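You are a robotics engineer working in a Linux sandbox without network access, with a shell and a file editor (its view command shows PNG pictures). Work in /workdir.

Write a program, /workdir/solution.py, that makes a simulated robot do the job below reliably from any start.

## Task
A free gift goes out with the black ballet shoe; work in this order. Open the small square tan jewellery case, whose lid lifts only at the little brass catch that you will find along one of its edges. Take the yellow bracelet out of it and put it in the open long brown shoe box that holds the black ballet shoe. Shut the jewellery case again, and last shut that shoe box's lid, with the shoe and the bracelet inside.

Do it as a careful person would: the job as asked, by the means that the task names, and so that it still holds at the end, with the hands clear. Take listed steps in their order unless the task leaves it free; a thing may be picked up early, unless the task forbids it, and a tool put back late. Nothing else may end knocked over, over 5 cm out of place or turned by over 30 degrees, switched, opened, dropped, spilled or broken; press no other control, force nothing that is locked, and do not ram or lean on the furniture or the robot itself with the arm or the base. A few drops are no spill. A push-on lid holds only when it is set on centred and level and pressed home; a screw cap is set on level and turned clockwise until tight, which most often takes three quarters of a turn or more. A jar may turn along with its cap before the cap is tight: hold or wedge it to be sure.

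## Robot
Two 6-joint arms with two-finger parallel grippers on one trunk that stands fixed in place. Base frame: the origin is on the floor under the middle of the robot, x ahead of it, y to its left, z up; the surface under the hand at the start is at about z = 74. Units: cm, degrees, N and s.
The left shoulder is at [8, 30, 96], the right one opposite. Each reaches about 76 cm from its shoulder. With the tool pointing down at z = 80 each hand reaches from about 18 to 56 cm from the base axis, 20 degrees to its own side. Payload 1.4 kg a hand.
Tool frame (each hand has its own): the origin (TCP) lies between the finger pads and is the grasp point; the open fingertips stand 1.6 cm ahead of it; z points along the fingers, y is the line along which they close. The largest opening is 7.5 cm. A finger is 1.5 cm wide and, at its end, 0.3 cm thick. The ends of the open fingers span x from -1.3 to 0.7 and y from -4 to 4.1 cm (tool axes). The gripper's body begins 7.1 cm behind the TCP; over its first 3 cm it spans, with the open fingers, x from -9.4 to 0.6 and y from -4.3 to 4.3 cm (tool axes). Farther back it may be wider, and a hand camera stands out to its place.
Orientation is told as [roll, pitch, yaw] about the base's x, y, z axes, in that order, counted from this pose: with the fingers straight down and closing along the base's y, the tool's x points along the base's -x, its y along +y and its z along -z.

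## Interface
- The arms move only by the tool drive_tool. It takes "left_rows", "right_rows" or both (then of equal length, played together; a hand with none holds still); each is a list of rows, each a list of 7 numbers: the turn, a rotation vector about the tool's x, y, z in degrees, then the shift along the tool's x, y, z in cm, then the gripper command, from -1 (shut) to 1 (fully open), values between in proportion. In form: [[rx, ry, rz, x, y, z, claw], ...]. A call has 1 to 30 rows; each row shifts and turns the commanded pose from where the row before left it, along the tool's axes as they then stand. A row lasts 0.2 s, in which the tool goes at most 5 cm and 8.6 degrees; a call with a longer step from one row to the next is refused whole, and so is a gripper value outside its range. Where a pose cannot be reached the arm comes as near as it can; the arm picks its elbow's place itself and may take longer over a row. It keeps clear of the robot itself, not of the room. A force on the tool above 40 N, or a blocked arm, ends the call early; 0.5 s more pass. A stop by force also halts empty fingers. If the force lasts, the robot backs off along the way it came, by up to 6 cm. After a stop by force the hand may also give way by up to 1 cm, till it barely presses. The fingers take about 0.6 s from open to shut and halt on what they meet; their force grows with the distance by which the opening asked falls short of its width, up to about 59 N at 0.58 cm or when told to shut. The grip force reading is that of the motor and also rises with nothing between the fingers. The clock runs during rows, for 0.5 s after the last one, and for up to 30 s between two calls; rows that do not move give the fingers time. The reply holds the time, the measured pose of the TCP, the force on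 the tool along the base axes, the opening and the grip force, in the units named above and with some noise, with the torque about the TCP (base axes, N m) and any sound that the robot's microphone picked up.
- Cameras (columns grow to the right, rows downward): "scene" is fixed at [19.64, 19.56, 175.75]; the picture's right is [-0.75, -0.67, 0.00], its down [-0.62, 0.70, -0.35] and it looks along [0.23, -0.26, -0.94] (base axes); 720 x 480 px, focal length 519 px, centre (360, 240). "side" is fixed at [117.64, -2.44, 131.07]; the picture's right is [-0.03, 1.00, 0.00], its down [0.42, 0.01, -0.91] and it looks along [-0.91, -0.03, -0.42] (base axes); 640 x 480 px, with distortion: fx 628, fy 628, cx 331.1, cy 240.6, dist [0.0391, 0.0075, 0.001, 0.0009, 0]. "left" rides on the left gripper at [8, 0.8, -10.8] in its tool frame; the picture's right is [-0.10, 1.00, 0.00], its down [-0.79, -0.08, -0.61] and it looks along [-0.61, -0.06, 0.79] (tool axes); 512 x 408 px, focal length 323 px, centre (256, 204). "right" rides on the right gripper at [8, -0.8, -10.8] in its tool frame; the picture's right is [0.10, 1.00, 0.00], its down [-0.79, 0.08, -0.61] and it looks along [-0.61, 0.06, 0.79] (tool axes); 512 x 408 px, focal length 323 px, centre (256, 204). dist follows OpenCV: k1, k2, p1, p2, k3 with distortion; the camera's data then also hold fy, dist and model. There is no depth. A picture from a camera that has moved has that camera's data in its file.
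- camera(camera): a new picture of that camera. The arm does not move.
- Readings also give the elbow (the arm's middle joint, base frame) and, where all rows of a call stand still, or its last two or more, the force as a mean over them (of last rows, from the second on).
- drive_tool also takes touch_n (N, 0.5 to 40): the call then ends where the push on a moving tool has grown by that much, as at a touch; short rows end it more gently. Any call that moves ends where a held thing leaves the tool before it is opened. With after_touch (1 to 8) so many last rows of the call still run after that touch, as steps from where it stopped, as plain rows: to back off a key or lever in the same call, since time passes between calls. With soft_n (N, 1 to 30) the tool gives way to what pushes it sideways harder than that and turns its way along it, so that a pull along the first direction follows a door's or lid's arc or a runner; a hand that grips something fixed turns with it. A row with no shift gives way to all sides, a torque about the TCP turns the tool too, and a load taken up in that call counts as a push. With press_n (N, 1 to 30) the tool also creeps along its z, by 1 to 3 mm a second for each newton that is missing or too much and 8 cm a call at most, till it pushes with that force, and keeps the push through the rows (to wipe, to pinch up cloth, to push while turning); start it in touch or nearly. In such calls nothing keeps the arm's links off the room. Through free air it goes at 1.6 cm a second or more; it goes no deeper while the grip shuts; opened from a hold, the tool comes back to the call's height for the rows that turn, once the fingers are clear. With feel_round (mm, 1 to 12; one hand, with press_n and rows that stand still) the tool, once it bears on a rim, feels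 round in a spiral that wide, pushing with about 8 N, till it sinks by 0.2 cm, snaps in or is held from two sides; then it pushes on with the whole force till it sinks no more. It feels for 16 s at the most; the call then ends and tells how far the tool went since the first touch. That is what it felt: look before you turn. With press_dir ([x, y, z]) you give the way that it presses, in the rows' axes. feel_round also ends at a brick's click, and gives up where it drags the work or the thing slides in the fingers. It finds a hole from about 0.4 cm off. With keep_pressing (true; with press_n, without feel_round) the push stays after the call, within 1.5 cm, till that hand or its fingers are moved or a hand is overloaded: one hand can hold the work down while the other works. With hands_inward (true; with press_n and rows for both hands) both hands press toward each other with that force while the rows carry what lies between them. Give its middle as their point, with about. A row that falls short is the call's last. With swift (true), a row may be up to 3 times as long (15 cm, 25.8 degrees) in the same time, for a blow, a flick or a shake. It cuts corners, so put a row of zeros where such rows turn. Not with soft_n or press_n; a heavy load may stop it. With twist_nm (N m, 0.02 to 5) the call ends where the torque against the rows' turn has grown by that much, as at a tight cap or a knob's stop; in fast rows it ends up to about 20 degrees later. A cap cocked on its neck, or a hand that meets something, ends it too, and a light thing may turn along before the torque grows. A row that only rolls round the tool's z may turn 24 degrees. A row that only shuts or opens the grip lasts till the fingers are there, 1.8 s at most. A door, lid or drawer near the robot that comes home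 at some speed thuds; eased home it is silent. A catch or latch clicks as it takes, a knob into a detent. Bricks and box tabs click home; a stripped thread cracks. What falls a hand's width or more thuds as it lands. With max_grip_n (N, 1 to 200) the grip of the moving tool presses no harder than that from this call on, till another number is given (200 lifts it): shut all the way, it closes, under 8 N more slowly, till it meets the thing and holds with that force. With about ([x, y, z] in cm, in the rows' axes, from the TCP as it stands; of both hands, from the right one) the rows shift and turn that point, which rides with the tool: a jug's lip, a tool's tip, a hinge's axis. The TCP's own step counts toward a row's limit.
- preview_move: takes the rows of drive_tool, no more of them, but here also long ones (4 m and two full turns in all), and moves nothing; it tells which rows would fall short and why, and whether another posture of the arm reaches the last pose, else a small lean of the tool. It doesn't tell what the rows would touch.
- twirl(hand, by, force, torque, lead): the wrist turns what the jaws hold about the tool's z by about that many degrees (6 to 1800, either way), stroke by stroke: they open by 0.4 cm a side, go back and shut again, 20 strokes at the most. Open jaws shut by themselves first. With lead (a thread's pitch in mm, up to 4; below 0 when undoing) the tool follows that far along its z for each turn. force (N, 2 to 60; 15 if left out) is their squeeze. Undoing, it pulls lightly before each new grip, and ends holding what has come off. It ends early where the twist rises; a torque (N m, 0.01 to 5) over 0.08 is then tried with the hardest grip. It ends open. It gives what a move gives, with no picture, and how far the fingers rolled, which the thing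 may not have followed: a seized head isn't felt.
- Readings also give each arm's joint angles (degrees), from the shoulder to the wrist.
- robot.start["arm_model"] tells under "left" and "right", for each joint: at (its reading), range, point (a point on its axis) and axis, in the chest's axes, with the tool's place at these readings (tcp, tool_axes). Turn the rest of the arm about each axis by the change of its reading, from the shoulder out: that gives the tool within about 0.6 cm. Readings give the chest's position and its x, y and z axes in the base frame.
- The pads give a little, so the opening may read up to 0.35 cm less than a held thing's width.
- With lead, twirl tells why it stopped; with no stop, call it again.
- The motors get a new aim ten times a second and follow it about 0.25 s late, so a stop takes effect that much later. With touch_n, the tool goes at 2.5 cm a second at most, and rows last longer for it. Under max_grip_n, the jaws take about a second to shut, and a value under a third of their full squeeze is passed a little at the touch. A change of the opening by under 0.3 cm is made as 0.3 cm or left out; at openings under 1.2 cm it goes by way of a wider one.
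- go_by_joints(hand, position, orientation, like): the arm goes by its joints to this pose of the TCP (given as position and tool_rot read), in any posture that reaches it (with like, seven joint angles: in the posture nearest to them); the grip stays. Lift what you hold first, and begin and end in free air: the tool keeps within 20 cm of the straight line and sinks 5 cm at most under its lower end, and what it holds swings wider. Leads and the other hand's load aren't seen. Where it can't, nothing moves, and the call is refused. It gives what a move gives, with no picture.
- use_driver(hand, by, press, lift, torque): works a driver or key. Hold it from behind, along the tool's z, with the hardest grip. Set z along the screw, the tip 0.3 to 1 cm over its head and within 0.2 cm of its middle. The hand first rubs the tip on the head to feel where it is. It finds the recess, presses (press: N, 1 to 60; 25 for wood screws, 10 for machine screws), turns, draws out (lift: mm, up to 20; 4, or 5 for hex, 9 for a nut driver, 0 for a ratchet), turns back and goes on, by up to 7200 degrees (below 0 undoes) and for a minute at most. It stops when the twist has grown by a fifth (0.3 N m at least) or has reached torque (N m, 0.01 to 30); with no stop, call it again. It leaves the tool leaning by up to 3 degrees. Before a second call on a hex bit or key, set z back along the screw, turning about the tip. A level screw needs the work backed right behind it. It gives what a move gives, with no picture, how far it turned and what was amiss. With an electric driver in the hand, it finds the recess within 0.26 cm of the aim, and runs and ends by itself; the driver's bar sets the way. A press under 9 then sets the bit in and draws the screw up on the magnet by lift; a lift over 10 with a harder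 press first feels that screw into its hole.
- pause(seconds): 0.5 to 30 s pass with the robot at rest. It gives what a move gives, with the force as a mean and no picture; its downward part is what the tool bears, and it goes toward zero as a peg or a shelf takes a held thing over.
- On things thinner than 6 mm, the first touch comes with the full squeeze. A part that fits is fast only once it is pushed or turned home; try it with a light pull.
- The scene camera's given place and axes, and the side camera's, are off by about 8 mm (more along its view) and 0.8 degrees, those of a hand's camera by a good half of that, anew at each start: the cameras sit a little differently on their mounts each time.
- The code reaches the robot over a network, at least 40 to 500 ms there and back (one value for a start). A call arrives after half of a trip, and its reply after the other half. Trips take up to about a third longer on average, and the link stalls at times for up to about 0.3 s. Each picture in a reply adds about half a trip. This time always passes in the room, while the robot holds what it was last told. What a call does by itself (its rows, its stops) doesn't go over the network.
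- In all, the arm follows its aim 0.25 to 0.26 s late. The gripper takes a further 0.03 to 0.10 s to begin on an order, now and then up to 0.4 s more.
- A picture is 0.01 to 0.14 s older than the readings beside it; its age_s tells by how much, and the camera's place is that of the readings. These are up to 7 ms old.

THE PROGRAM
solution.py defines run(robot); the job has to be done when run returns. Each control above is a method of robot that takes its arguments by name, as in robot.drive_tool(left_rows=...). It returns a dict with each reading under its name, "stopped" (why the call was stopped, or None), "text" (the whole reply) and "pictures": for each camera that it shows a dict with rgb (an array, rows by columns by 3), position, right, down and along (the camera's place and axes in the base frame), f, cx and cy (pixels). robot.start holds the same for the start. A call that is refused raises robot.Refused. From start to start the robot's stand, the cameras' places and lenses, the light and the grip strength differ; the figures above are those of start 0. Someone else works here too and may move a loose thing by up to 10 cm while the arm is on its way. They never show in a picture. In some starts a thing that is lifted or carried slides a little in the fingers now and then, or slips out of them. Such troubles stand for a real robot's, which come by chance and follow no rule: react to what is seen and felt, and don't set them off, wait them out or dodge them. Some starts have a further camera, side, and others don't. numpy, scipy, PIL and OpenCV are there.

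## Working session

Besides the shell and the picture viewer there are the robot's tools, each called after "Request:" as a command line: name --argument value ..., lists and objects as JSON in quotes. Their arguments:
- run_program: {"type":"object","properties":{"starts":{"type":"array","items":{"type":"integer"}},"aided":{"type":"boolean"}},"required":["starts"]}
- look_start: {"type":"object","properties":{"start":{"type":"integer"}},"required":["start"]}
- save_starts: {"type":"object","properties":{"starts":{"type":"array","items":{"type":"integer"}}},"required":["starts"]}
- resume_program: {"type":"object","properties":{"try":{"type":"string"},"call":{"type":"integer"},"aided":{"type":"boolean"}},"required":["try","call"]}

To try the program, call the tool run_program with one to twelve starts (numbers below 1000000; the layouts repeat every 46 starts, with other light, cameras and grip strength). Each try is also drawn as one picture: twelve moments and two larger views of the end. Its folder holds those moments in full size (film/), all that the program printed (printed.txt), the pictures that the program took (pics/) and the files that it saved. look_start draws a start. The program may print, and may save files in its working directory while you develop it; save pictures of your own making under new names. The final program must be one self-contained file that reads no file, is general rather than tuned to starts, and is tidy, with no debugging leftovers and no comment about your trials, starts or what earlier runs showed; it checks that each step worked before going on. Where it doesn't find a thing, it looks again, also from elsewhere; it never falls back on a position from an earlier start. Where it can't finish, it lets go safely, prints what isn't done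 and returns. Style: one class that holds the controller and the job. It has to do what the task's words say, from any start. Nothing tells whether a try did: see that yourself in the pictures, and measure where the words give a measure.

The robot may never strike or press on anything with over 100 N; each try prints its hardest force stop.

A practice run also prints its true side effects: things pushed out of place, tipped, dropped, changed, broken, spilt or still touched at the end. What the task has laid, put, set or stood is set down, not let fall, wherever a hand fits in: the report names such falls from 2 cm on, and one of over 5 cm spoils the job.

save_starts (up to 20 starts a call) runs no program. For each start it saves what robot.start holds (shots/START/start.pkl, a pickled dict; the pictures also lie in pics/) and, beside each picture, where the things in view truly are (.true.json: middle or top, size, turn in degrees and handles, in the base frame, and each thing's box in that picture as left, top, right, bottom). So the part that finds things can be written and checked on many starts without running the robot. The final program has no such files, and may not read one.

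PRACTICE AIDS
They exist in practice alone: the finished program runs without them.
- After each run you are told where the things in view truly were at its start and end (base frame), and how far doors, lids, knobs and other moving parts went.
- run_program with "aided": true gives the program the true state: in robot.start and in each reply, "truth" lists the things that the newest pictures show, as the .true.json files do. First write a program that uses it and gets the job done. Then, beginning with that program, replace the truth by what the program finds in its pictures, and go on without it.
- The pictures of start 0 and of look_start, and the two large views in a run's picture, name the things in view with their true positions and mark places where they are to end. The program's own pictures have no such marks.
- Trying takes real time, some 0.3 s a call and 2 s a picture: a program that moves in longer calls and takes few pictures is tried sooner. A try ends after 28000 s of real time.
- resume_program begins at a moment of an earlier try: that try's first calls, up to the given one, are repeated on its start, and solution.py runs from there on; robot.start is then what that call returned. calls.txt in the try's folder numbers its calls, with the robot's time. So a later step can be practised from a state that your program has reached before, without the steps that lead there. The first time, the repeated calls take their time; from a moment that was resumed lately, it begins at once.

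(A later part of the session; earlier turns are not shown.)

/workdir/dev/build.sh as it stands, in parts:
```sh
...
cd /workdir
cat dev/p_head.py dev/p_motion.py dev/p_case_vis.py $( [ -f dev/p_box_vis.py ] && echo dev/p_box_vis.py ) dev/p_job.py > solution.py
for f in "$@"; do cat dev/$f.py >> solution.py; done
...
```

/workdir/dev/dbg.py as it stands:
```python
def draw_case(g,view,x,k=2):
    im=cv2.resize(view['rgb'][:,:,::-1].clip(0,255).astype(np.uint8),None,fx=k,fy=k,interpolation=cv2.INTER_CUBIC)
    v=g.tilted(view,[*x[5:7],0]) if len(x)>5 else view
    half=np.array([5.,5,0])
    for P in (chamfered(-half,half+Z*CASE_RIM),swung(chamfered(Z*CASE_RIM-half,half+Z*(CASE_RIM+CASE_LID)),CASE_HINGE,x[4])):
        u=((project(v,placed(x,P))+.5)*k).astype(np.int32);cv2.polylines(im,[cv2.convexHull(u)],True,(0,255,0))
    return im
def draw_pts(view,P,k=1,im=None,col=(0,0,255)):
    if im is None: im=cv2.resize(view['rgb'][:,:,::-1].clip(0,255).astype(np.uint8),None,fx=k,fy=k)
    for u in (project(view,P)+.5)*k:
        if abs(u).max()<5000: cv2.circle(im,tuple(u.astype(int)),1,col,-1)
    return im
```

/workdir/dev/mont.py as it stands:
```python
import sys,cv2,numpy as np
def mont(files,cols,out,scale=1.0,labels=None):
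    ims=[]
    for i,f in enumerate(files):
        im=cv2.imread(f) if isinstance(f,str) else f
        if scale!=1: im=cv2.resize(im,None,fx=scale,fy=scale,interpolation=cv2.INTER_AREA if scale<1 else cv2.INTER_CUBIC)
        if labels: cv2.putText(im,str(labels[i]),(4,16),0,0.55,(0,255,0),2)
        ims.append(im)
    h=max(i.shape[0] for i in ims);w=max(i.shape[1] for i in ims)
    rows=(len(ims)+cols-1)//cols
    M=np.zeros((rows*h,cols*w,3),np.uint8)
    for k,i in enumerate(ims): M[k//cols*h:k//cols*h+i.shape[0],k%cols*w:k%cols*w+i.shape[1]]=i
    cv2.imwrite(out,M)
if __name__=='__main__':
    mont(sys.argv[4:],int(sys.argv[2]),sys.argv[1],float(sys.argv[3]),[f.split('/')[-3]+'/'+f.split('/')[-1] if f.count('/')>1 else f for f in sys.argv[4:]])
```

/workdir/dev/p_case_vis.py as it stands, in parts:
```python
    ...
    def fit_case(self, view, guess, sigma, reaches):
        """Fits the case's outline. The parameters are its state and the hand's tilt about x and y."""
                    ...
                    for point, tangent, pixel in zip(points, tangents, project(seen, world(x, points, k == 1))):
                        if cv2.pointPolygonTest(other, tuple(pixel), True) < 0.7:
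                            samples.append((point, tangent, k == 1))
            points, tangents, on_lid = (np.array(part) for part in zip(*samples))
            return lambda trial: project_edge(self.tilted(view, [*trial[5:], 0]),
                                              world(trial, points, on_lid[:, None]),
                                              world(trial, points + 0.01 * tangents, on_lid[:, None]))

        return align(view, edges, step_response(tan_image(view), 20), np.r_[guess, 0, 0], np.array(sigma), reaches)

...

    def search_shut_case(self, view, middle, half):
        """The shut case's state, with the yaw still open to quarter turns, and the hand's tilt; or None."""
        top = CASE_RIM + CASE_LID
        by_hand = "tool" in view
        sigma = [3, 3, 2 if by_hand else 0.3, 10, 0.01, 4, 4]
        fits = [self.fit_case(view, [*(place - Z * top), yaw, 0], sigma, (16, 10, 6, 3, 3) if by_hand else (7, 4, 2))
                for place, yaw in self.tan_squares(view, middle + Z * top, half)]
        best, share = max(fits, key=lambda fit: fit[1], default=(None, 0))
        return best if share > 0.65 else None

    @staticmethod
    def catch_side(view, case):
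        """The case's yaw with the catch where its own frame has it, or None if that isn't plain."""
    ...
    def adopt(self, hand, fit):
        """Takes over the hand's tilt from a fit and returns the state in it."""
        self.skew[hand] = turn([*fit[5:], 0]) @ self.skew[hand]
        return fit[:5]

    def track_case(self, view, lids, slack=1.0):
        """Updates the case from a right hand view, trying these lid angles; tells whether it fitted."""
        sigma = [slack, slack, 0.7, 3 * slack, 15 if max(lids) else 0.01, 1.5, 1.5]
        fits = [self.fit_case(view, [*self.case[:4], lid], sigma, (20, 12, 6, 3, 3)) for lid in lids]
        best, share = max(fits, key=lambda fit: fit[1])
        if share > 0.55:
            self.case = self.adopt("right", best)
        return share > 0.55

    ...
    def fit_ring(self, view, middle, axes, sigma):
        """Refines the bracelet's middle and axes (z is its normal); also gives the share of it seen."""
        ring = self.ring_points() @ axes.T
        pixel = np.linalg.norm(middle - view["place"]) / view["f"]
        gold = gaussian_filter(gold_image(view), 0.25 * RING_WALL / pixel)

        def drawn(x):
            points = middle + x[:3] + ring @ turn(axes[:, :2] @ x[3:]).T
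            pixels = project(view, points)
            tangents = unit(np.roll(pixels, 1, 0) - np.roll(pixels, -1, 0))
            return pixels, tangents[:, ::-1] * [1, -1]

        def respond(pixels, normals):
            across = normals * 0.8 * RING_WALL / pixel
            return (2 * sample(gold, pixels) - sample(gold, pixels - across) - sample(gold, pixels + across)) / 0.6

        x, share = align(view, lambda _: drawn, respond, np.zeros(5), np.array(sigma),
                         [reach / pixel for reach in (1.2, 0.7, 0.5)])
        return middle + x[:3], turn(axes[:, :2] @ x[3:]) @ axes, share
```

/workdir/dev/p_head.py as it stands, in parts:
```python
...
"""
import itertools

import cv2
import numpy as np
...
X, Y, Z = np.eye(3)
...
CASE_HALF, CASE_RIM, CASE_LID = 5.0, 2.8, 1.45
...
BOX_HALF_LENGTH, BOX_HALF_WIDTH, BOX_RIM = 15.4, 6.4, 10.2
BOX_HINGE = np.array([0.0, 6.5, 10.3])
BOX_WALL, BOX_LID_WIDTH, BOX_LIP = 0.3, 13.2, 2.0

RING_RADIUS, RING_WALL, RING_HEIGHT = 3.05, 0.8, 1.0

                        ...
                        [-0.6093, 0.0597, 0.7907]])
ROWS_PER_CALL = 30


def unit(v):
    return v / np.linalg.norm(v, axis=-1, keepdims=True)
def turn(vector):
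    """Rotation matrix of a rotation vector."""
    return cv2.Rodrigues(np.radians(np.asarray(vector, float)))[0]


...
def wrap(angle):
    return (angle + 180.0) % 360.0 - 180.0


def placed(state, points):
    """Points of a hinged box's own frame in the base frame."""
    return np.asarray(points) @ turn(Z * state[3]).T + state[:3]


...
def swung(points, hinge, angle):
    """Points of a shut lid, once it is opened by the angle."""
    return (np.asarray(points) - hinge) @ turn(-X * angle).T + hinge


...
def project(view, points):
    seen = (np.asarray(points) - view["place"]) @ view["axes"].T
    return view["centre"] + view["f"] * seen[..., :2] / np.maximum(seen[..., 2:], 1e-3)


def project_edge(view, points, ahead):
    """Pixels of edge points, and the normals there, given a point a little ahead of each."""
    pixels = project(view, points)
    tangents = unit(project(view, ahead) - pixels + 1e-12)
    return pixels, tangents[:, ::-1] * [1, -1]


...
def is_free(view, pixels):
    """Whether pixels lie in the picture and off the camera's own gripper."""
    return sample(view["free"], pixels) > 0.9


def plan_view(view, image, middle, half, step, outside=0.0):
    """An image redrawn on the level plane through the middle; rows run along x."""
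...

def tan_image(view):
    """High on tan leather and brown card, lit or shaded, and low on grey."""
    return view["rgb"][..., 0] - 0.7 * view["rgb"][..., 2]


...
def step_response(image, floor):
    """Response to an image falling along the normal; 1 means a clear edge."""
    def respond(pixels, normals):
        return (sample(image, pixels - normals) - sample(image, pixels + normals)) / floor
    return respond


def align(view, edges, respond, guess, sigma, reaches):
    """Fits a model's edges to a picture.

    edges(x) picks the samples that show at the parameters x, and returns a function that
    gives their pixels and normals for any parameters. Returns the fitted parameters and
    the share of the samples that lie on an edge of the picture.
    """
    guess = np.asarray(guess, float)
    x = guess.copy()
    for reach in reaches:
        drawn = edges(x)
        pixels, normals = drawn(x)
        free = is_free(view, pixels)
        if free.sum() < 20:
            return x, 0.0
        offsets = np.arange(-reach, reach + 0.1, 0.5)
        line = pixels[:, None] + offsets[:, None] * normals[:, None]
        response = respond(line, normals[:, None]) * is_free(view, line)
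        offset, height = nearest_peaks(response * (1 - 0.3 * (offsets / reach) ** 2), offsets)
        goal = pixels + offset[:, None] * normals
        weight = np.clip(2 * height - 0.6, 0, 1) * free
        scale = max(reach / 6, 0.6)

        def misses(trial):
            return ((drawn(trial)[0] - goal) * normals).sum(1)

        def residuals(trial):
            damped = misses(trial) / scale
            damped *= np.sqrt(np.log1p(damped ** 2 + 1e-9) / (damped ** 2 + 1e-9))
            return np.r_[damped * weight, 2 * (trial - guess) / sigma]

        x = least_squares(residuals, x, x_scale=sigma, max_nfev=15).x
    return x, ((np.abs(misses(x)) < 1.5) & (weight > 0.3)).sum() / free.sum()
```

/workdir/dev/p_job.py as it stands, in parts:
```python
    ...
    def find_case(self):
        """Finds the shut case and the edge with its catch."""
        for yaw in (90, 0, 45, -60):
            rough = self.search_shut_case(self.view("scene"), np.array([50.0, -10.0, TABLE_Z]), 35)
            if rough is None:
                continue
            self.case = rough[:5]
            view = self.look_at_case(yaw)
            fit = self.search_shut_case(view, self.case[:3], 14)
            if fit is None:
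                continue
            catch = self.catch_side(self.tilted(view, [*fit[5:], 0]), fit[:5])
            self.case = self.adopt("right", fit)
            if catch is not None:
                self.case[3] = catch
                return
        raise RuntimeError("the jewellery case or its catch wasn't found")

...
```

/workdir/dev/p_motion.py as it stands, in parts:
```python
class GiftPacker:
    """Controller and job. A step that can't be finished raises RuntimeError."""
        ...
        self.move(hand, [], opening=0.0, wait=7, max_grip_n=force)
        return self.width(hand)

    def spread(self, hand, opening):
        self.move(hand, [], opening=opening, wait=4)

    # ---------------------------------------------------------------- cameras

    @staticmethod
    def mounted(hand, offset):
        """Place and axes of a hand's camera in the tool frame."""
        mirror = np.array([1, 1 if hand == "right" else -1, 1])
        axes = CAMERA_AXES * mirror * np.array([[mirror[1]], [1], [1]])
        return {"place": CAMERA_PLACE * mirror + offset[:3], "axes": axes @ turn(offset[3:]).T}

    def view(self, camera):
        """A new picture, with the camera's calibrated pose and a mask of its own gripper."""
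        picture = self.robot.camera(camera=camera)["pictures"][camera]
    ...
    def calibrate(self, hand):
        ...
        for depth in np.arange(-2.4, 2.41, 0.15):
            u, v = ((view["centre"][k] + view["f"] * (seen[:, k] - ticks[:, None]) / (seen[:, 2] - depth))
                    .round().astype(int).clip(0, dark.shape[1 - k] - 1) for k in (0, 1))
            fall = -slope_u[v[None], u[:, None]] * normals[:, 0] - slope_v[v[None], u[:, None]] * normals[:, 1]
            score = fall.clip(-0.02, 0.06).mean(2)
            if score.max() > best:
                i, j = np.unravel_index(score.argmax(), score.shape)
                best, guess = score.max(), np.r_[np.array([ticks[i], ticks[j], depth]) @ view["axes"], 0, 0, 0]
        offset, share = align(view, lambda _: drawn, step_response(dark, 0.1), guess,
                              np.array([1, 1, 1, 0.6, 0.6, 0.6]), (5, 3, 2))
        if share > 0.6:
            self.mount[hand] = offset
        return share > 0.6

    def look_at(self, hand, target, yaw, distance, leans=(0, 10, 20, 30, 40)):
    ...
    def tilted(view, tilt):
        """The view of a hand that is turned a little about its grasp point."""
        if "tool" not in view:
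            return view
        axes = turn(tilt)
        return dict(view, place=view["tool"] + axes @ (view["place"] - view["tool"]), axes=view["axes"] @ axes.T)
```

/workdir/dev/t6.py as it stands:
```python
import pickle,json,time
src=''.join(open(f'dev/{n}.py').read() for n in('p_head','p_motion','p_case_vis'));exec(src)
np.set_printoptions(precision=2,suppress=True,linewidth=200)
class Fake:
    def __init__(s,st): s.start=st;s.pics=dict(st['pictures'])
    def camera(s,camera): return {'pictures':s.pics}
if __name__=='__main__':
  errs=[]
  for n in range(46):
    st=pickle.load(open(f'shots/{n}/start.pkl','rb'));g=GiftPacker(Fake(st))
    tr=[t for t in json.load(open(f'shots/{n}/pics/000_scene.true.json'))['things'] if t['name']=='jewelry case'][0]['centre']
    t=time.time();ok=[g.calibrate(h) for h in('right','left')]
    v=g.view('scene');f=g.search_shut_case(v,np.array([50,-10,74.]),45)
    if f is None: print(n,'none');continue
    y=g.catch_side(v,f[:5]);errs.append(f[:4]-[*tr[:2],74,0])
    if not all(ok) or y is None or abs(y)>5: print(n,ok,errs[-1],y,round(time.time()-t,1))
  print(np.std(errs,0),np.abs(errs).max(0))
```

View /workdir/dev/m1.png

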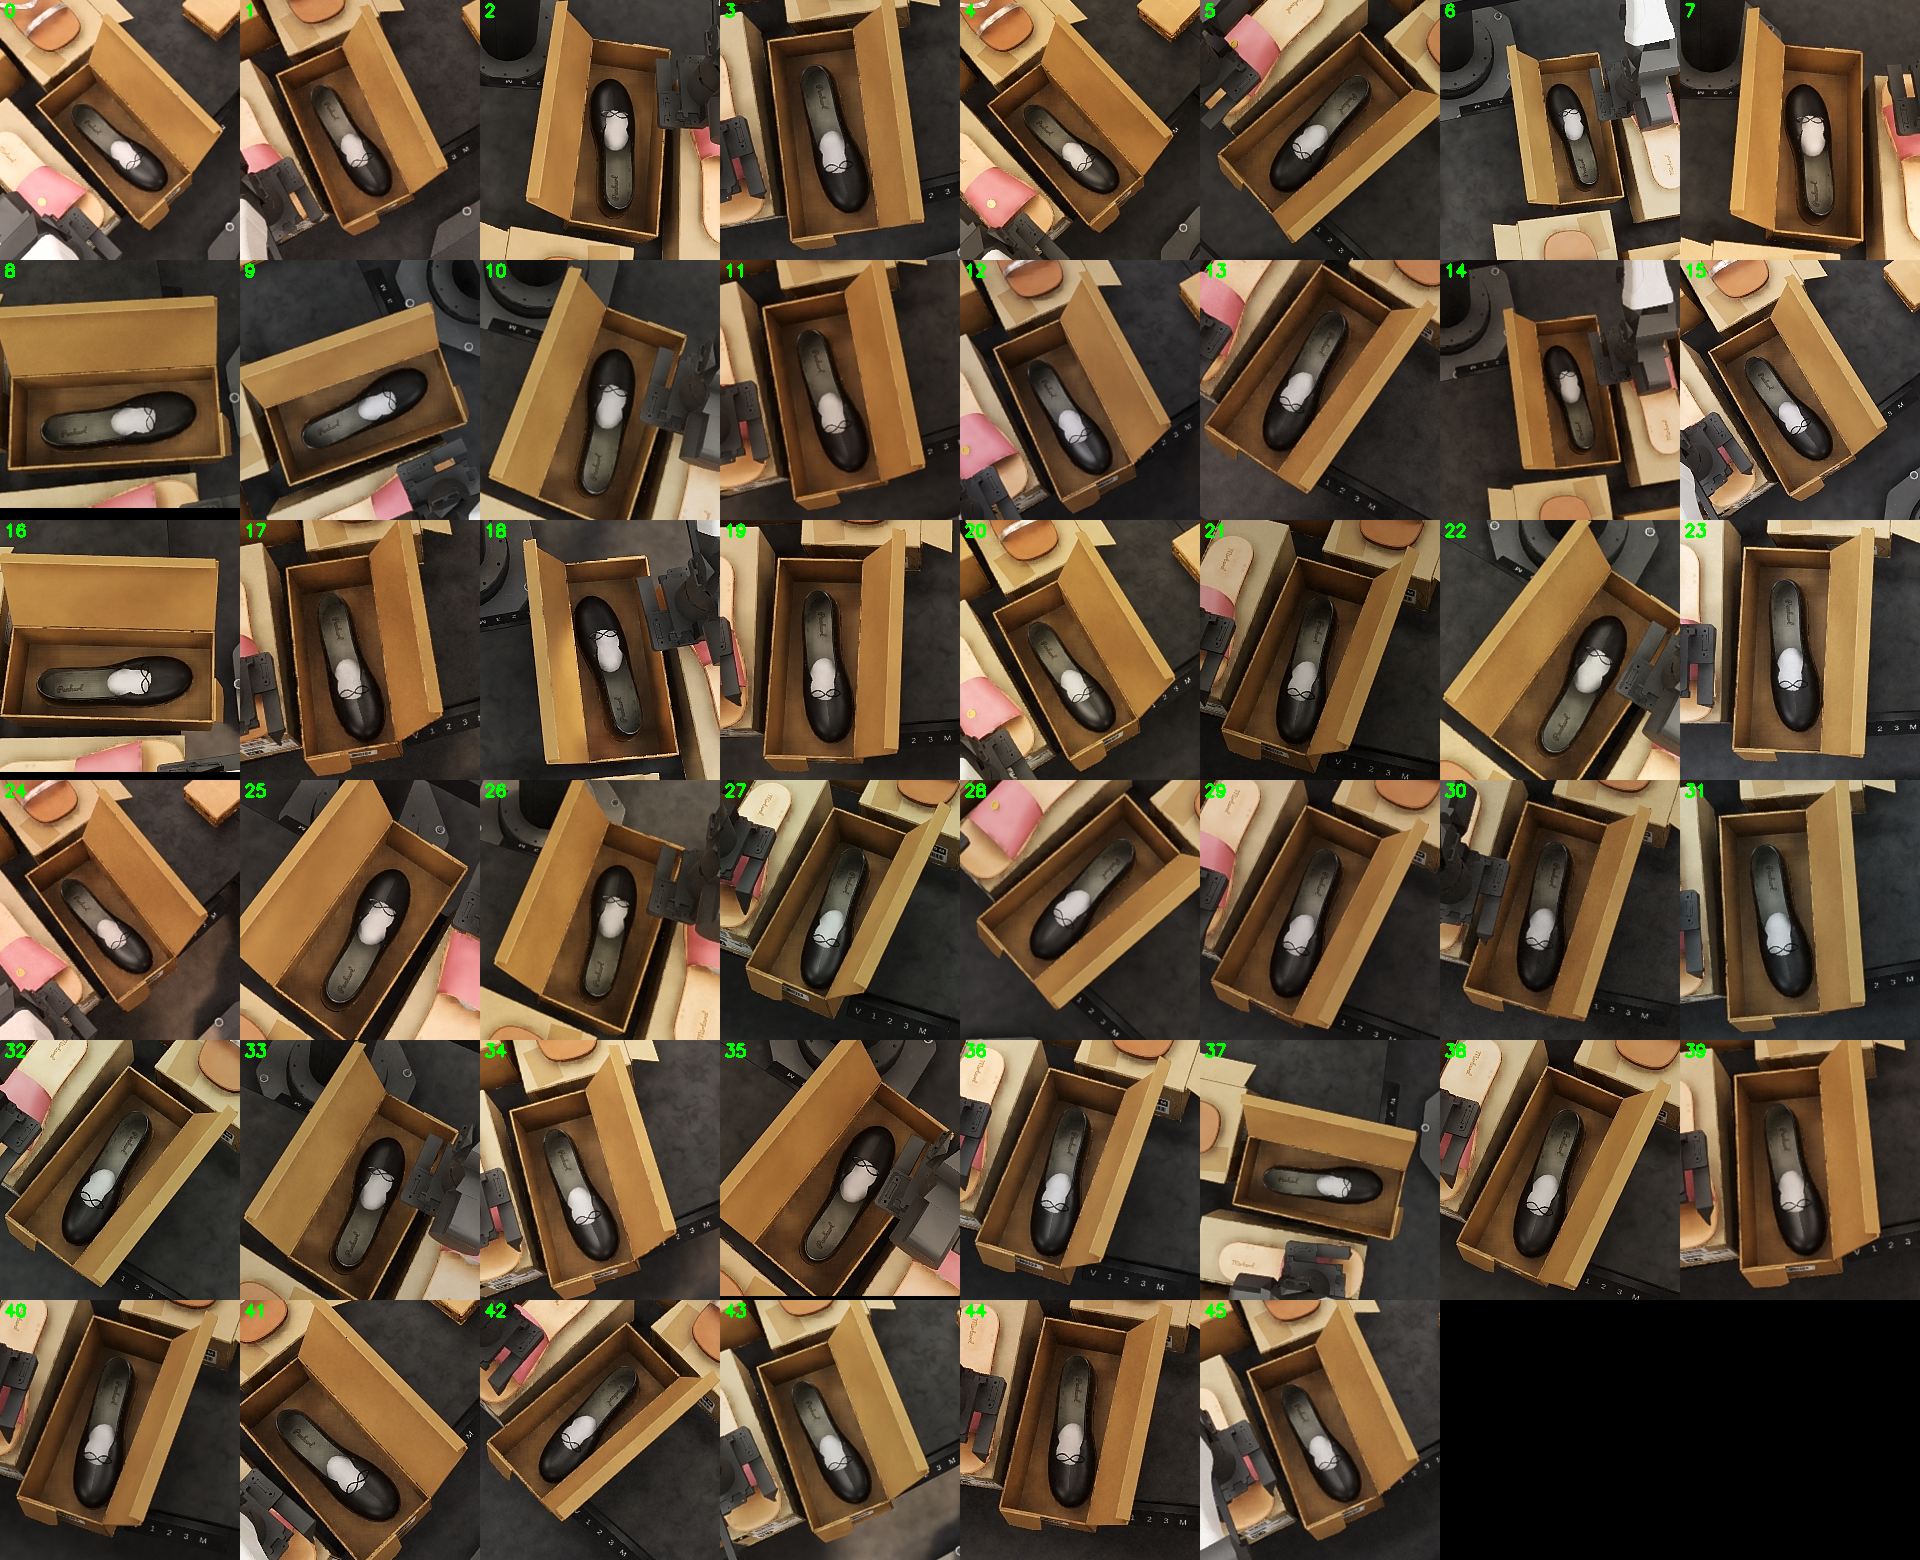

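```bash
cd /workdir; python3 - <<'EOF'
import re
h=open('dev/p_head.py').read()
h=h.replace('''def tan_image(view):
    """High on tan leather and brown card, lit or shaded, and low on grey."""
    return view["rgb"][..., 0] - 0.7 * view["rgb"][..., 2]
''','''def best_matches(view, image, middle, half, size, yaws, count):
    """Likeliest places and turns of a level rectangle that is high in an image from 0 to 1."""
    step = 0.5
    values, points = plan_view(view, image, middle, half, step, 0.5)
    ticks = np.arange(-16, 16.1, step)
    grid = ticks[:, None, None] * X[:2] + ticks[None, :, None] * Y[:2]
    scores = []
    for yaw in yaws:
        beyond = (np.abs(grid @ turn(Z * yaw)[:2, :2]) - size).max(2)
        inside, around = beyond < -0.6, np.abs(beyond - 1.7) < 1.1
        scores.append(cv2.filter2D(values, -1, inside / inside.sum() - around / around.sum()))
    scores, found = np.array(scores), []
    while len(found) < count and scores.max() > 0.35:
        k, i, j = np.unravel_index(scores.argmax(), scores.shape)
        found.append((points[i, j], yaws[k]))
        scores[:, np.linalg.norm(points - points[i, j], axis=2) < 6] = 0
    return found


def brown_image(view):
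    """From 0 on grey, black and white to 1 on brown card, lit or shaded."""
    red, blue = view["rgb"][..., 0], view["rgb"][..., 2]
    return np.clip(((red - blue) / (red + blue + 25) - 0.08) / 0.3, 0, 1)


def tan_image(view):
    """Like brown_image, but also 1 on tan leather in glaring light."""
    bright = (view["rgb"][..., 0] - 0.7 * view["rgb"][..., 2] - 40) / 60
    return np.maximum(np.clip(bright, 0, 1), brown_image(view))
''')
h=h.replace('''    gives their pixels and normals for any parameters. Returns the fitted parameters and
    the share of the samples that lie on an edge of the picture.
''','''    gives their pixels and normals for any parameters. Returns the fitted parameters, the
    share of the samples that lie on an edge of the picture, and how many more do than don't.
''').replace("            return x, 0.0\n","            return Fit(x, 0.0, 0)\n").replace('''    return x, ((np.abs(misses(x)) < 1.5) & (weight > 0.3)).sum() / free.sum()
''','''    hits = ((np.abs(misses(x)) < 1.5) & (weight > 0.3)).sum()
    return Fit(x, hits / free.sum(), 2 * hits - free.sum())
''').replace("import itertools\n","import itertools\nfrom collections import namedtuple\n").replace("ROWS_PER_CALL = 30\n",'''ROWS_PER_CALL = 30

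Fit = namedtuple("Fit", "x share support")
''').replace("RING_RADIUS,","SHOE_HALF_SIZE = (11.5, 3.2)\nRING_RADIUS,",1)
open('dev/p_head.py','w').write(h)
m=open('dev/p_motion.py').read()
m=m.replace('''        offset, share = align(view, lambda _: drawn, step_response(dark, 0.1), guess,
                              np.array([1, 1, 1, 0.6, 0.6, 0.6]), (5, 3, 2))
        if share > 0.6:
            self.mount[hand] = offset
        return share > 0.6
''','''        fit = align(view, lambda _: drawn, step_response(dark, 0.1), guess,
                    np.array([1, 1, 1, 0.6, 0.6, 0.6]), (5, 3, 2))
        if fit.share > 0.6:
            self.mount[hand] = fit.x
        return fit.share > 0.6
''')
open('dev/p_motion.py','w').write(m)
c=open('dev/p_case_vis.py').read()
a=c.index("    @staticmethod\n    def tan_squares");b=c.index("    @staticmethod\n    def catch_side")
c=c[:a]+'''    def search_shut_case(self, view, middle, half):
        """A fit of the shut case, with its yaw still open to quarter turns; or None."""
        top = Z * (CASE_RIM + CASE_LID)
        by_hand = "tool" in view
        sigma = [3, 3, 2 if by_hand else 0.3, 10, 0.01, 4, 4]
        matches = best_matches(view, tan_image(view), middle + top, half, CASE_HALF, np.arange(-45, 45, 7.5), 4)
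        fits = [self.fit_case(view, [*(place - top), yaw, 0], sigma, (16, 10, 6, 3, 3) if by_hand else (7, 4, 2))
                for place, yaw in matches]
        return max((fit for fit in fits if fit.share > 0.65), key=lambda fit: fit.share, default=None)

'''+c[b:]
c=c.replace("step_response(tan_image(view), 20)","step_response(tan_image(view), 0.25)")
c=c.replace('''        self.skew[hand] = turn([*fit[5:], 0]) @ self.skew[hand]
        return fit[:5]''','''        self.skew[hand] = turn([*fit.x[5:], 0]) @ self.skew[hand]
        return fit.x[:5]''')
c=c.replace('''        best, share = max(fits, key=lambda fit: fit[1])
        if share > 0.55:
            self.case = self.adopt("right", best)
        return share > 0.55''','''        best = max(fits, key=lambda fit: fit.support)
        if best.share > 0.6:
            self.case = self.adopt("right", best)
        return best.share > 0.6''')
c=c.replace('''        x, share = align(view, lambda _: drawn, respond, np.zeros(5), np.array(sigma),
                         [reach / pixel for reach in (1.2, 0.7, 0.5)])''','''        x, share, _ = align(view, lambda _: drawn, respond, np.zeros(5), np.array(sigma),
                            [reach / pixel for reach in (1.2, 0.7, 0.5)])''')
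open('dev/p_case_vis.py','w').write(c)
j=open('dev/p_job.py').read()
j=j.replace("self.case = rough[:5]","self.case = rough.x[:5]").replace("[*fit[5:], 0]), fit[:5])","[*fit.x[5:], 0]), fit.x[:5])")
open('dev/p_job.py','w').write(j)
EOF
cat > dev/p_box_vis.py <<'EOF'

    # ---------------------------------------------------------------- seeing the shoe box

    @staticmethod
    def box_outline(view, box):
        """Pixels and outward normals of the rim's inner edge and of the lid's outline."""
        length, width = BOX_HALF_LENGTH - BOX_WALL, BOX_HALF_WIDTH - BOX_WALL
        rim = np.array([[length, width], [length, -width], [-length, -width], [-length, width], [length, width]])
        rim = np.c_[rim, np.full(5, BOX_RIM)]
        lid = BOX_HINGE + np.array([[-1, -0.1, 0], [-1, -1, 0], [1, -1, 0], [1, -0.1, 0]]) * [BOX_HALF_LENGTH, BOX_LID_WIDTH, 0]
        parts = []
        for corners, counts in ((rim, (15, 30, 15, 30)), (swung(lid, BOX_HINGE, box[4]), (12, 25, 12))):
            points, tangents = (np.concatenate(part) for part in zip(*map(along, corners, corners[1:], counts)))
            pixels, normals = project_edge(view, placed(box, points), placed(box, points + 0.01 * tangents))
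            outward = pixels - project(view, placed(box, points.mean(0)))
            parts.append((pixels, normals * np.sign((normals * outward).sum())))
        return parts

    def fit_box(self, view, guess, slack, turns):
        """Finds the open shoe box within some cm and some degrees of a guess, hinged on either side."""
        shade = -np.log(view["rgb"].sum(2) + 40)
        rim_edge, lid_edge = step_response(shade, 0.12), step_response(brown_image(view), 0.15)
        rough_rim = step_response(gaussian_filter(shade, 1.5), 0.12)
        rough_lid = step_response(gaussian_filter(brown_image(view), 2.5), 0.08)

        ticks = np.arange(-slack, slack + 0.1, 0.2)
        shifts = np.stack(np.meshgrid(ticks, ticks), 2).reshape(-1, 2)
        best, box = -np.inf, None
        for yaw in np.arange(-turns, turns + 0.1, 1.5):
            state = guess + [0, 0, 0, yaw, 0]
            (pixels, normals), moved_x, moved_y = (self.box_outline(view, state + np.r_[step, 0, 0])[0]
                                                   for step in (0 * X, X, Y))
            pixels = pixels + np.tensordot(shifts, [moved_x[0] - pixels, moved_y[0] - pixels], 1)
            score = (rough_rim(pixels, normals).clip(0, 1) * is_free(view, pixels)).mean(1)
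            if score.max() > best:
                best, box = score.max(), state + np.r_[shifts[score.argmax()], 0, 0, 0]

        def lid_score(state):
            pixels, normals = self.box_outline(view, state)[1]
            return (rough_lid(pixels, normals).clip(0, 1) * is_free(view, pixels)).sum()

        box = max((np.r_[box[:3], wrap(box[3] + side), lid] for side in (0, 180) for lid in np.arange(70, 151, 2.0)),
                  key=lid_score)
        on_rim = len(self.box_outline(view, box)[0][0])

        def drawn(x):
            return [np.concatenate(part) for part in zip(*self.box_outline(self.tilted(view, [*x[5:], 0]), x[:5]))]

        def respond(pixels, normals):
            return np.r_[rim_edge(pixels[:on_rim], normals[:on_rim]), lid_edge(pixels[on_rim:], normals[on_rim:])]

        by_hand = "tool" in view
        return align(view, lambda _: drawn, respond, np.r_[box, 0, 0], np.array([2, 2, 1, 4, 8, 4, 4]),
                     (12, 8, 5, 3, 3) if by_hand else (5, 3, 2))

    def search_box(self, view, middle, half):
        """A fit of the open brown box round a shoe that isn't brown; or None."""
        matches = best_matches(view, 1 - brown_image(view), middle + Z * 2, half, SHOE_HALF_SIZE,
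                               np.arange(-90, 90, 7.5), 2)
        fits = [self.fit_box(view, np.array([*place[:2], middle[2], yaw, 120]), 3.5, 15) for place, yaw in matches]
        return max((fit for fit in fits if fit.share > 0.55), key=lambda fit: fit.share, default=None)
EOF
sed -i "s/('p_head','p_motion','p_case_vis')/('p_head','p_motion','p_case_vis','p_box_vis','p_job')/" dev/t6.py
cat >> dev/dbg.py <<'EOF'
def draw_box(g,view,x,k=1):
    im=cv2.resize(view['rgb'][:,:,::-1].clip(0,255).astype(np.uint8),None,fx=k,fy=k,interpolation=cv2.INTER_CUBIC)
    v=g.tilted(view,[*x[5:7],0]) if len(x)>5 else view
    for P,N in g.box_outline(v,x[:5]):
        for u,n in zip(P,N):
            if abs(u).max()<3000: cv2.line(im,tuple(((u+.5)*k).astype(int)),tuple(((u+.5+3*n)*k).astype(int)),(0,255,0))
    return im
def load(run,k):
    import glob
    d=pickle.load(open(glob.glob(f'/workdir/runs/{run:03d}_*/v{k:02d}_*.pkl')[0],'rb'))
    d['raw']=d['rgb'];d['rgb']=cv2.GaussianBlur(d['rgb'].astype(np.float32),(0,0),0.7);d['free']=d['free'].astype(np.float32)
    return d
def truth(d,name):
    t=[t for t in d['truth'] or [] if t['name']==name and 'centre' in t]
    return t[0] if t else None
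def packer(n=1):
    return GiftPacker(Fake(pickle.load(open(f'/workdir/shots/{n}/start.pkl','rb'))))
EOF
cat > dev/t9.py <<'EOF'
exec(open('/workdir/dev/t6.py').read().split("if __name__")[0]);exec(open('/workdir/dev/dbg.py').read())
from mont import mont
from multiprocessing import Pool
def one(n):
    g=packer(n);th=json.load(open(f'shots/{n}/pics/000_scene.true.json'))['things']
    tb=[t for t in th if t['name']=='long shoe box' and 'centre' in t][0]['centre'];tc=[t for t in th if t['name']=='jewelry case'][0]['centre']
    v=g.view('scene');t=time.time();b=g.search_box(v,np.array([50,10,74.]),35);t=time.time()-t
    c=g.search_shut_case(v,np.array([50,-10,74.]),35)
    return n,None if b is None else (b.x[:5]-[*tb[:2],74,174,120],round(b.share,2)),None if c is None else (c.x[:4]-[*tc[:2],74,0],round(c.share,2),g.catch_side(v,c.x[:5])),round(t,1)
with Pool(8) as p:
    for r in p.map(one,range(46)): print(*r)
g=packer();ims=[]
for k in (3,4,5,6,7):
    v=load(6,k);f=g.fit_box(v,np.array([42.5,15,74,176,120]),4,6);print(k,f);ims.append(draw_box(g,v,f.x))
mont(ims,3,'dev/m1.png')
EOF
nproc; time python3 dev/t9.py 2>&1 | sed 's/np.float64//g; s/array//g'
```

```text
2
0 (([ 1.17, -1.19, -1.35,  0.44,  2.74]), (0.88)) None 3.2
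1 (([ 2.33, -0.46,  0.68,  0.34, -0.98]), (0.6)) (([ 0.55,  0.66,  0.17, -0.14]), (0.75), (-0.14157116716970108)) 3.1
2 (([0.52, 0.19, 0.16, 0.88, 0.96]), (0.71)) None 3.0
3 (([ 1.25, -0.33, -1.4 ,  0.84,  0.61]), (0.86)) (([-0.19, -0.04,  0.26,  0.07]), (0.85), (0.07494275021622343)) 3.2
4 (([ 1.84,  0.17, -0.82,  0.34,  3.12]), (0.9)) None 3.0
5 (([ 1.4 , -1.38, -1.22,  0.66,  0.47]), (0.88)) None 2.9
6 (([1.45, 0.3 , 1.85, 0.01, 0.19]), (0.78)) (([-0.88,  1.35,  0.09,  0.19]), (0.7), (0.1901736674650465)) 3.1
7 (([ 0.1 , -0.01, -0.15,  0.55,  0.88]), (0.81)) None 3.0
8 (([ 1.98,  0.17, -0.48,  0.77,  2.2 ]), (0.8)) (([0.47, 0.2 , 0.2 , 0.33]), (0.69), (0.32662010224072446)) 2.8
9 (([1.62, 0.7 , 0.28, 1.04, 1.73]), (0.86)) None 2.8
10 (([ 3.6 , -0.41,  0.44,  1.41,  1.63]), (0.76)) None 2.7
11 (([ 1.52, -0.19, -0.72,  0.34,  1.25]), (0.86)) None 3.0
12 (([ 1.18,  0.92, -1.78,  0.89,  1.98]), (0.78)) (([-1.01,  1.78,  0.15,  0.45]), (0.89), (0.4480429751963868)) 3.1
13 (([ 2.39,  1.34, -0.25, -0.48,  1.92]), (0.85)) (([ 0.34,  1.59,  0.2 , -0.27]), (0.68), (-0.2669295823064033)) 2.8
14 (([ 1.22, -0.05, -0.35,  0.35,  1.54]), (0.68)) None 2.9
15 (([ 1.44,  1.1 , -0.63,  0.6 ,  1.98]), (0.86)) (([ 0.03,  1.35,  0.18, -0.45]), (0.89), (-0.44930283966360207)) 2.9
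16 (([ 2.27, -0.08, -0.03,  0.33,  2.47]), (0.83)) None 2.7
17 (([ 1.99,  0.03, -1.14,  0.9 ,  0.85]), (0.81)) (([0.18, 0.83, 0.22, 0.9 ]), (0.71), (0.9044418957599021)) 3.1
18 (([ 2.29, -0.87,  1.15,  0.18, -0.53]), (0.68)) (([ 0.16, -0.1 ,  0.24,  0.01]), (0.73), (0.007942690418133225)) 2.9
19 (([ 0.53,  0.71, -0.66,  0.38,  0.83]), (0.86)) None 2.4
20 (([ 1.05,  0.45, -1.6 ,  0.7 ,  2.41]), (0.85)) (([-0.81,  1.3 ,  0.15,  0.86]), (0.67), (0.8629479656807746)) 2.8
21 (([ 0.64, -0.24, -0.72, -0.37,  0.97]), (0.77)) (([-1.82,  0.2 ,  0.25, -0.41]), (0.74), (-0.4072429634719583)) 2.8
22 (([2.26, 2.14, 0.64, 0.74, 1.48]), (0.77)) None 2.8
23 (([ 1.19, -0.29, -1.36,  0.12,  0.52]), (0.88)) (([-0.68, -0.16,  0.29, -0.31]), (0.92), (-0.313661285099073)) 3.0
24 (([ 3.51,  0.13, -1.89,  0.15,  2.65]), (0.81)) (([ 1.19,  1.02,  0.12, -0.46]), (0.68), (-0.4627744429237737)) 2.8
25 (([ 1.86, -0.55,  0.97,  0.58,  1.29]), (0.84)) None 3.0
26 (([ 2.3 , -0.62,  2.47,  1.61,  0.65]), (0.68)) None 2.9
27 (([ 1.44, -0.27, -1.61,  0.08,  0.91]), (0.76)) (([ 0.47, -0.26,  0.13, -0.38]), (0.9), (-0.37994513348255055)) 2.9
28 (([ 3.34, -0.42, -0.44, -0.07,  1.41]), (0.79)) None 2.8
29 (([-0.16, -0.12,  0.27,  0.3 ,  1.18]), (0.86)) None 2.8
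30 (([ 0.86,  0.47, -0.2 ,  0.57,  1.86]), (0.76)) (([-0.69,  0.5 ,  0.25,  0.14]), (0.69), (0.1436871782300102)) 2.8
31 (([1.17, 1.46, 0.2 , 0.47, 1.41]), (0.86)) (([-0.16,  1.33,  0.29,  0.37]), (0.92), (0.37074116576539495)) 3.1
32 (([ 0.45, -0.42,  0.05,  0.71, -1.65]), (0.68)) (([-1.33,  0.67,  0.16,  0.64]), (0.92), (0.6398342974486582)) 2.7
33 (([ 3.22,  0.21,  0.67,  0.06, -0.13]), (0.69)) None 2.6
34 (([ 1.11,  2.02, -0.82,  0.44,  2.02]), (0.82)) (([-0.85,  2.53,  0.24, -0.15]), (0.77), (-0.14663081397179667)) 2.6
35 (([ 1.99, -0.18,  0.45,  0.76,  0.21]), (0.7)) (([ 0.58, -0.28,  0.12,  0.3 ]), (0.74), (0.30315570056640695)) 2.6
36 (([ 1.33,  1.09, -0.48,  0.68,  1.22]), (0.84)) (([-0.24,  1.34,  0.25,  0.18]), (0.83), (0.18367006904998107)) 2.6
37 (([ 0.77, -0.1 , -0.82,  0.7 ,  1.6 ]), (0.84)) (([-0.76,  0.03,  0.17,  0.54]), (0.85), (0.5426012924915824)) 2.4
38 (([ 0.1 , -0.4 , -0.3 ,  0.08,  1.12]), (0.88)) None 2.5
39 (([ 2.32, -0.6 , -0.15,  0.25,  0.39]), (0.81)) None 2.3
40 (([1.91, 0.79, 0.38, 0.49, 1.46]), (0.84)) None 2.7
41 (([ 1.89,  2.48, -0.53,  1.46,  2.79]), (0.88)) (([1.11, 3.16, 0.18, 0.05]), (0.7), (0.05354643922268565)) 2.5
42 (([ 1.69,  1.21, -0.24,  0.16,  1.71]), (0.87)) (([ 0.15,  1.62,  0.17, -0.12]), (0.77), (-0.12422082359211117)) 2.7
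43 (([ 2.18, -0.17, -0.13, -0.22,  1.93]), (0.84)) (([ 0.15, -0.13,  0.16, -1.61]), (0.67), (-1.6094098860373833)) 2.4
44 (([ 2.53, -0.55, -0.81,  0.74,  0.6 ]), (0.86)) None 2.8
45 (([ 1.87, -1.96,  0.03,  0.19, -2.48]), (0.69)) (([ 0.06, -1.15,  0.19, -0.14]), (0.92), (-0.14076821171758525)) 2.5
3 Fit(x=([ 42.54,  15.89,  74.62, 174.75, 115.34,  -2.53,  -2.21]), share=(0.7008547008547008), support=np.int64(47))
4 Fit(x=([ 42.85,  16.95,  73.62, 174.53, 120.14,  -0.36,  -1.83]), share=(0.7578125), support=np.int64(66))
5 Fit(x=([ 42.19,  16.58,  74.72, 175.05, 157.89,   0.52,  -1.65]), share=(0.8387096774193549), support=np.int64(42))
6 Fit(x=([ 42.77,  17.15,  74.27, 175.01, 135.64,   1.69,  -2.51]), share=(0.8434782608695652), support=np.int64(79))
7 Fit(x=([ 43.05,  17.2 ,  74.05, 174.94, 136.38,   2.2 ,  -2.87]), share=(0.8691588785046729), support=np.int64(79))
real	0m22.790s
user	0m42.473s
sys	0m0.789s
```

View /workdir/dev/m1.png

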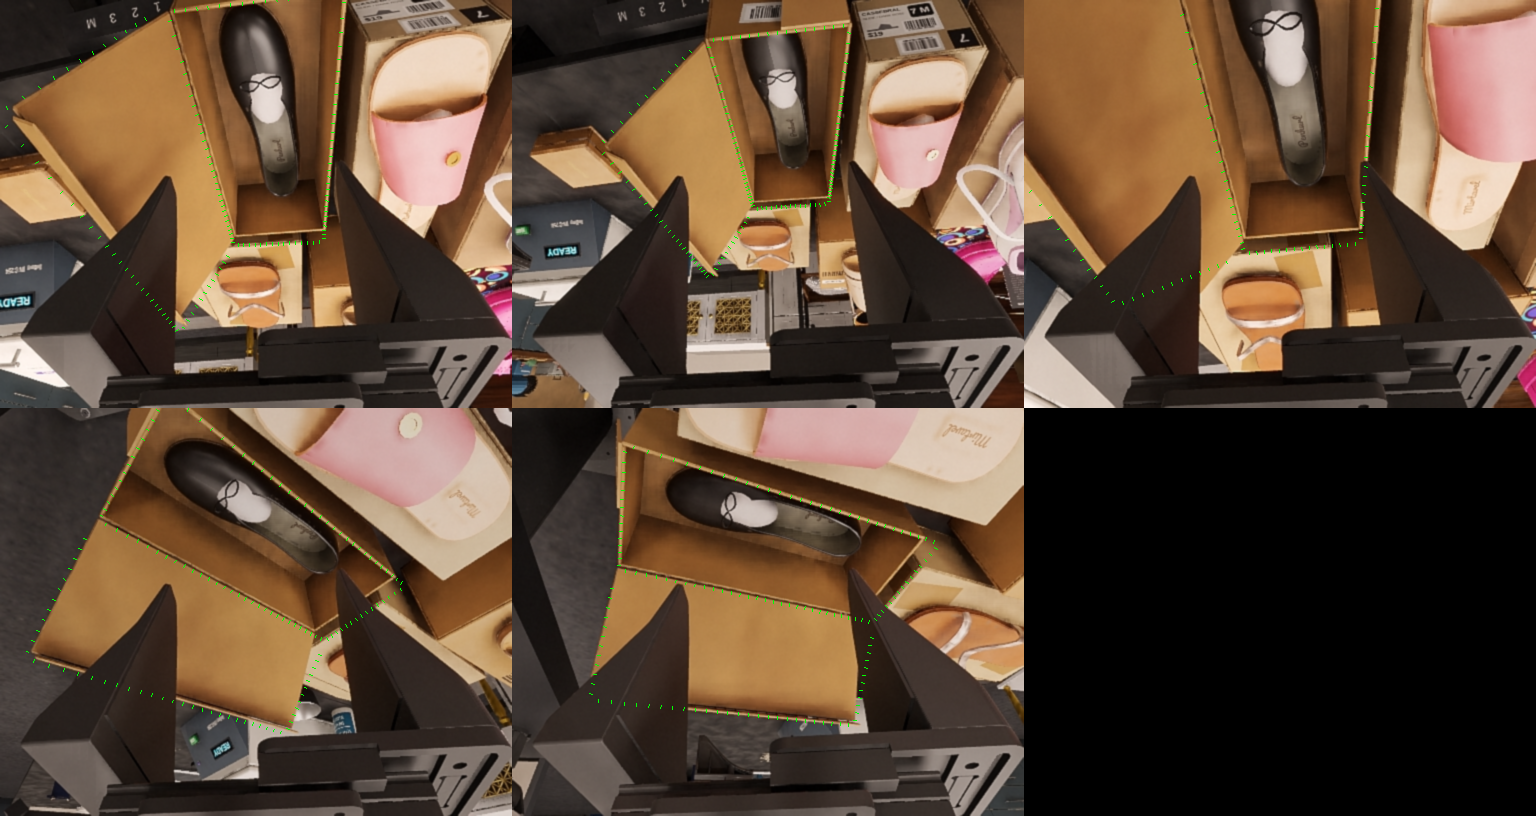

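```bash
cd /workdir; cat > dev/t10.py <<'EOF'
exec(open('/workdir/dev/t6.py').read().split("if __name__")[0]);exec(open('/workdir/dev/dbg.py').read())
from mont import mont
g=packer();V=[load(6,k) for k in (3,4,6,7)]
for L,W,LW in ((14.6,6.4,13.2),(14.4,6.4,13.2),(14.8,6.4,13.2),(14.6,6.25,13.2),(14.6,6.4,12.8),(14.6,6.4,12.5),(14.6,6.4,13.5)):
    BOX_HALF_LENGTH,BOX_HALF_WIDTH,BOX_LID_WIDTH=L,W,LW
    fs=[g.fit_box(v,np.array([42.5,15,74,176,120]),4,6) for v in V]
    print(L,W,LW);[print('   ',f.x,round(f.share,2)) for f in fs]
    if (L,W,LW)==(14.6,6.4,13.2): mont([draw_box(g,v,f.x,2) for v,f in zip(V,fs)],2,'dev/m1.png')
EOF
python3 dev/t10.py
```

```text
14.6 6.4 13.2
    [ 41.33  16.87  74.42 174.61 115.22   0.52  -0.43] 0.79
    [ 42.29  17.02  73.76 174.89 120.79  -0.53  -2.64] 0.81
    [ 42.07  17.69  73.52 174.91 124.13   3.93  -2.85] 0.83
    [ 42.    17.52  73.11 175.17 123.24   4.05  -2.62] 0.95
14.4 6.4 13.2
    [ 41.78  16.45  74.61 174.91 115.44  -1.13  -3.16] 0.81
    [ 41.91  17.01  73.77 174.82 120.    -0.52  -2.23] 0.79
    [ 41.76  17.5   73.84 175.04 121.29   2.95  -2.49] 0.83
    [ 41.87  17.39  73.63 175.14 121.08   3.    -2.55] 0.89
14.8 6.4 13.2
    [ 41.64  16.61  74.39 174.69 115.21  -0.33  -0.84] 0.82
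    [ 41.74  17.08  73.68 174.26 118.38   0.1   -0.65] 0.66
    [ 42.33  17.9   73.17 174.86 126.64   4.95  -3.06] 0.82
    [ 42.59  16.98  75.46 174.97 137.16  -0.75  -2.47] 0.84
14.6 6.25 13.2
    [ 41.33  16.91  74.59 174.34 115.18   0.35  -0.57] 0.72
    [ 42.12  17.05  74.42 174.86 120.46  -0.65  -3.32] 0.9
    [ 42.19  18.46  73.61 174.87 128.34   5.89  -3.21] 0.84
    [ 42.21  18.25  73.12 175.   126.76   5.86  -3.18] 0.84
14.6 6.4 12.8
    [ 41.75  16.38  74.62 174.75 117.16  -1.15  -2.17] 0.85
    [ 41.59  16.86  74.39 174.68 117.87  -0.51  -1.93] 0.74
    [ 42.11  17.66  73.57 174.86 123.95   3.79  -2.98] 0.93
    [ 42.09  17.47  73.15 175.03 122.89   3.89  -2.89] 0.96
14.6 6.4 12.5
    [ 41.26  16.69  74.3  174.58 113.75  -0.09  -0.09] 0.81
    [ 41.48  17.38  74.21 174.59 119.62   0.97  -1.22] 0.82
    [ 42.13  17.63  73.65 174.8  123.85   3.65  -3.1 ] 0.9
    [ 42.02  17.63  73.29 175.15 122.65   4.15  -2.6 ] 0.95
14.6 6.4 13.5
    [ 41.26  16.71  74.26 174.49 113.67   0.01  -0.  ] 0.77
    [ 42.29  16.82  73.49 174.87 119.79  -1.09  -2.26] 0.9
    [ 42.17  17.6   73.66 174.83 144.27   3.57  -3.15] 0.84
    [ 42.18  17.51  73.31 174.98 139.72   3.83  -3.03] 0.86
```

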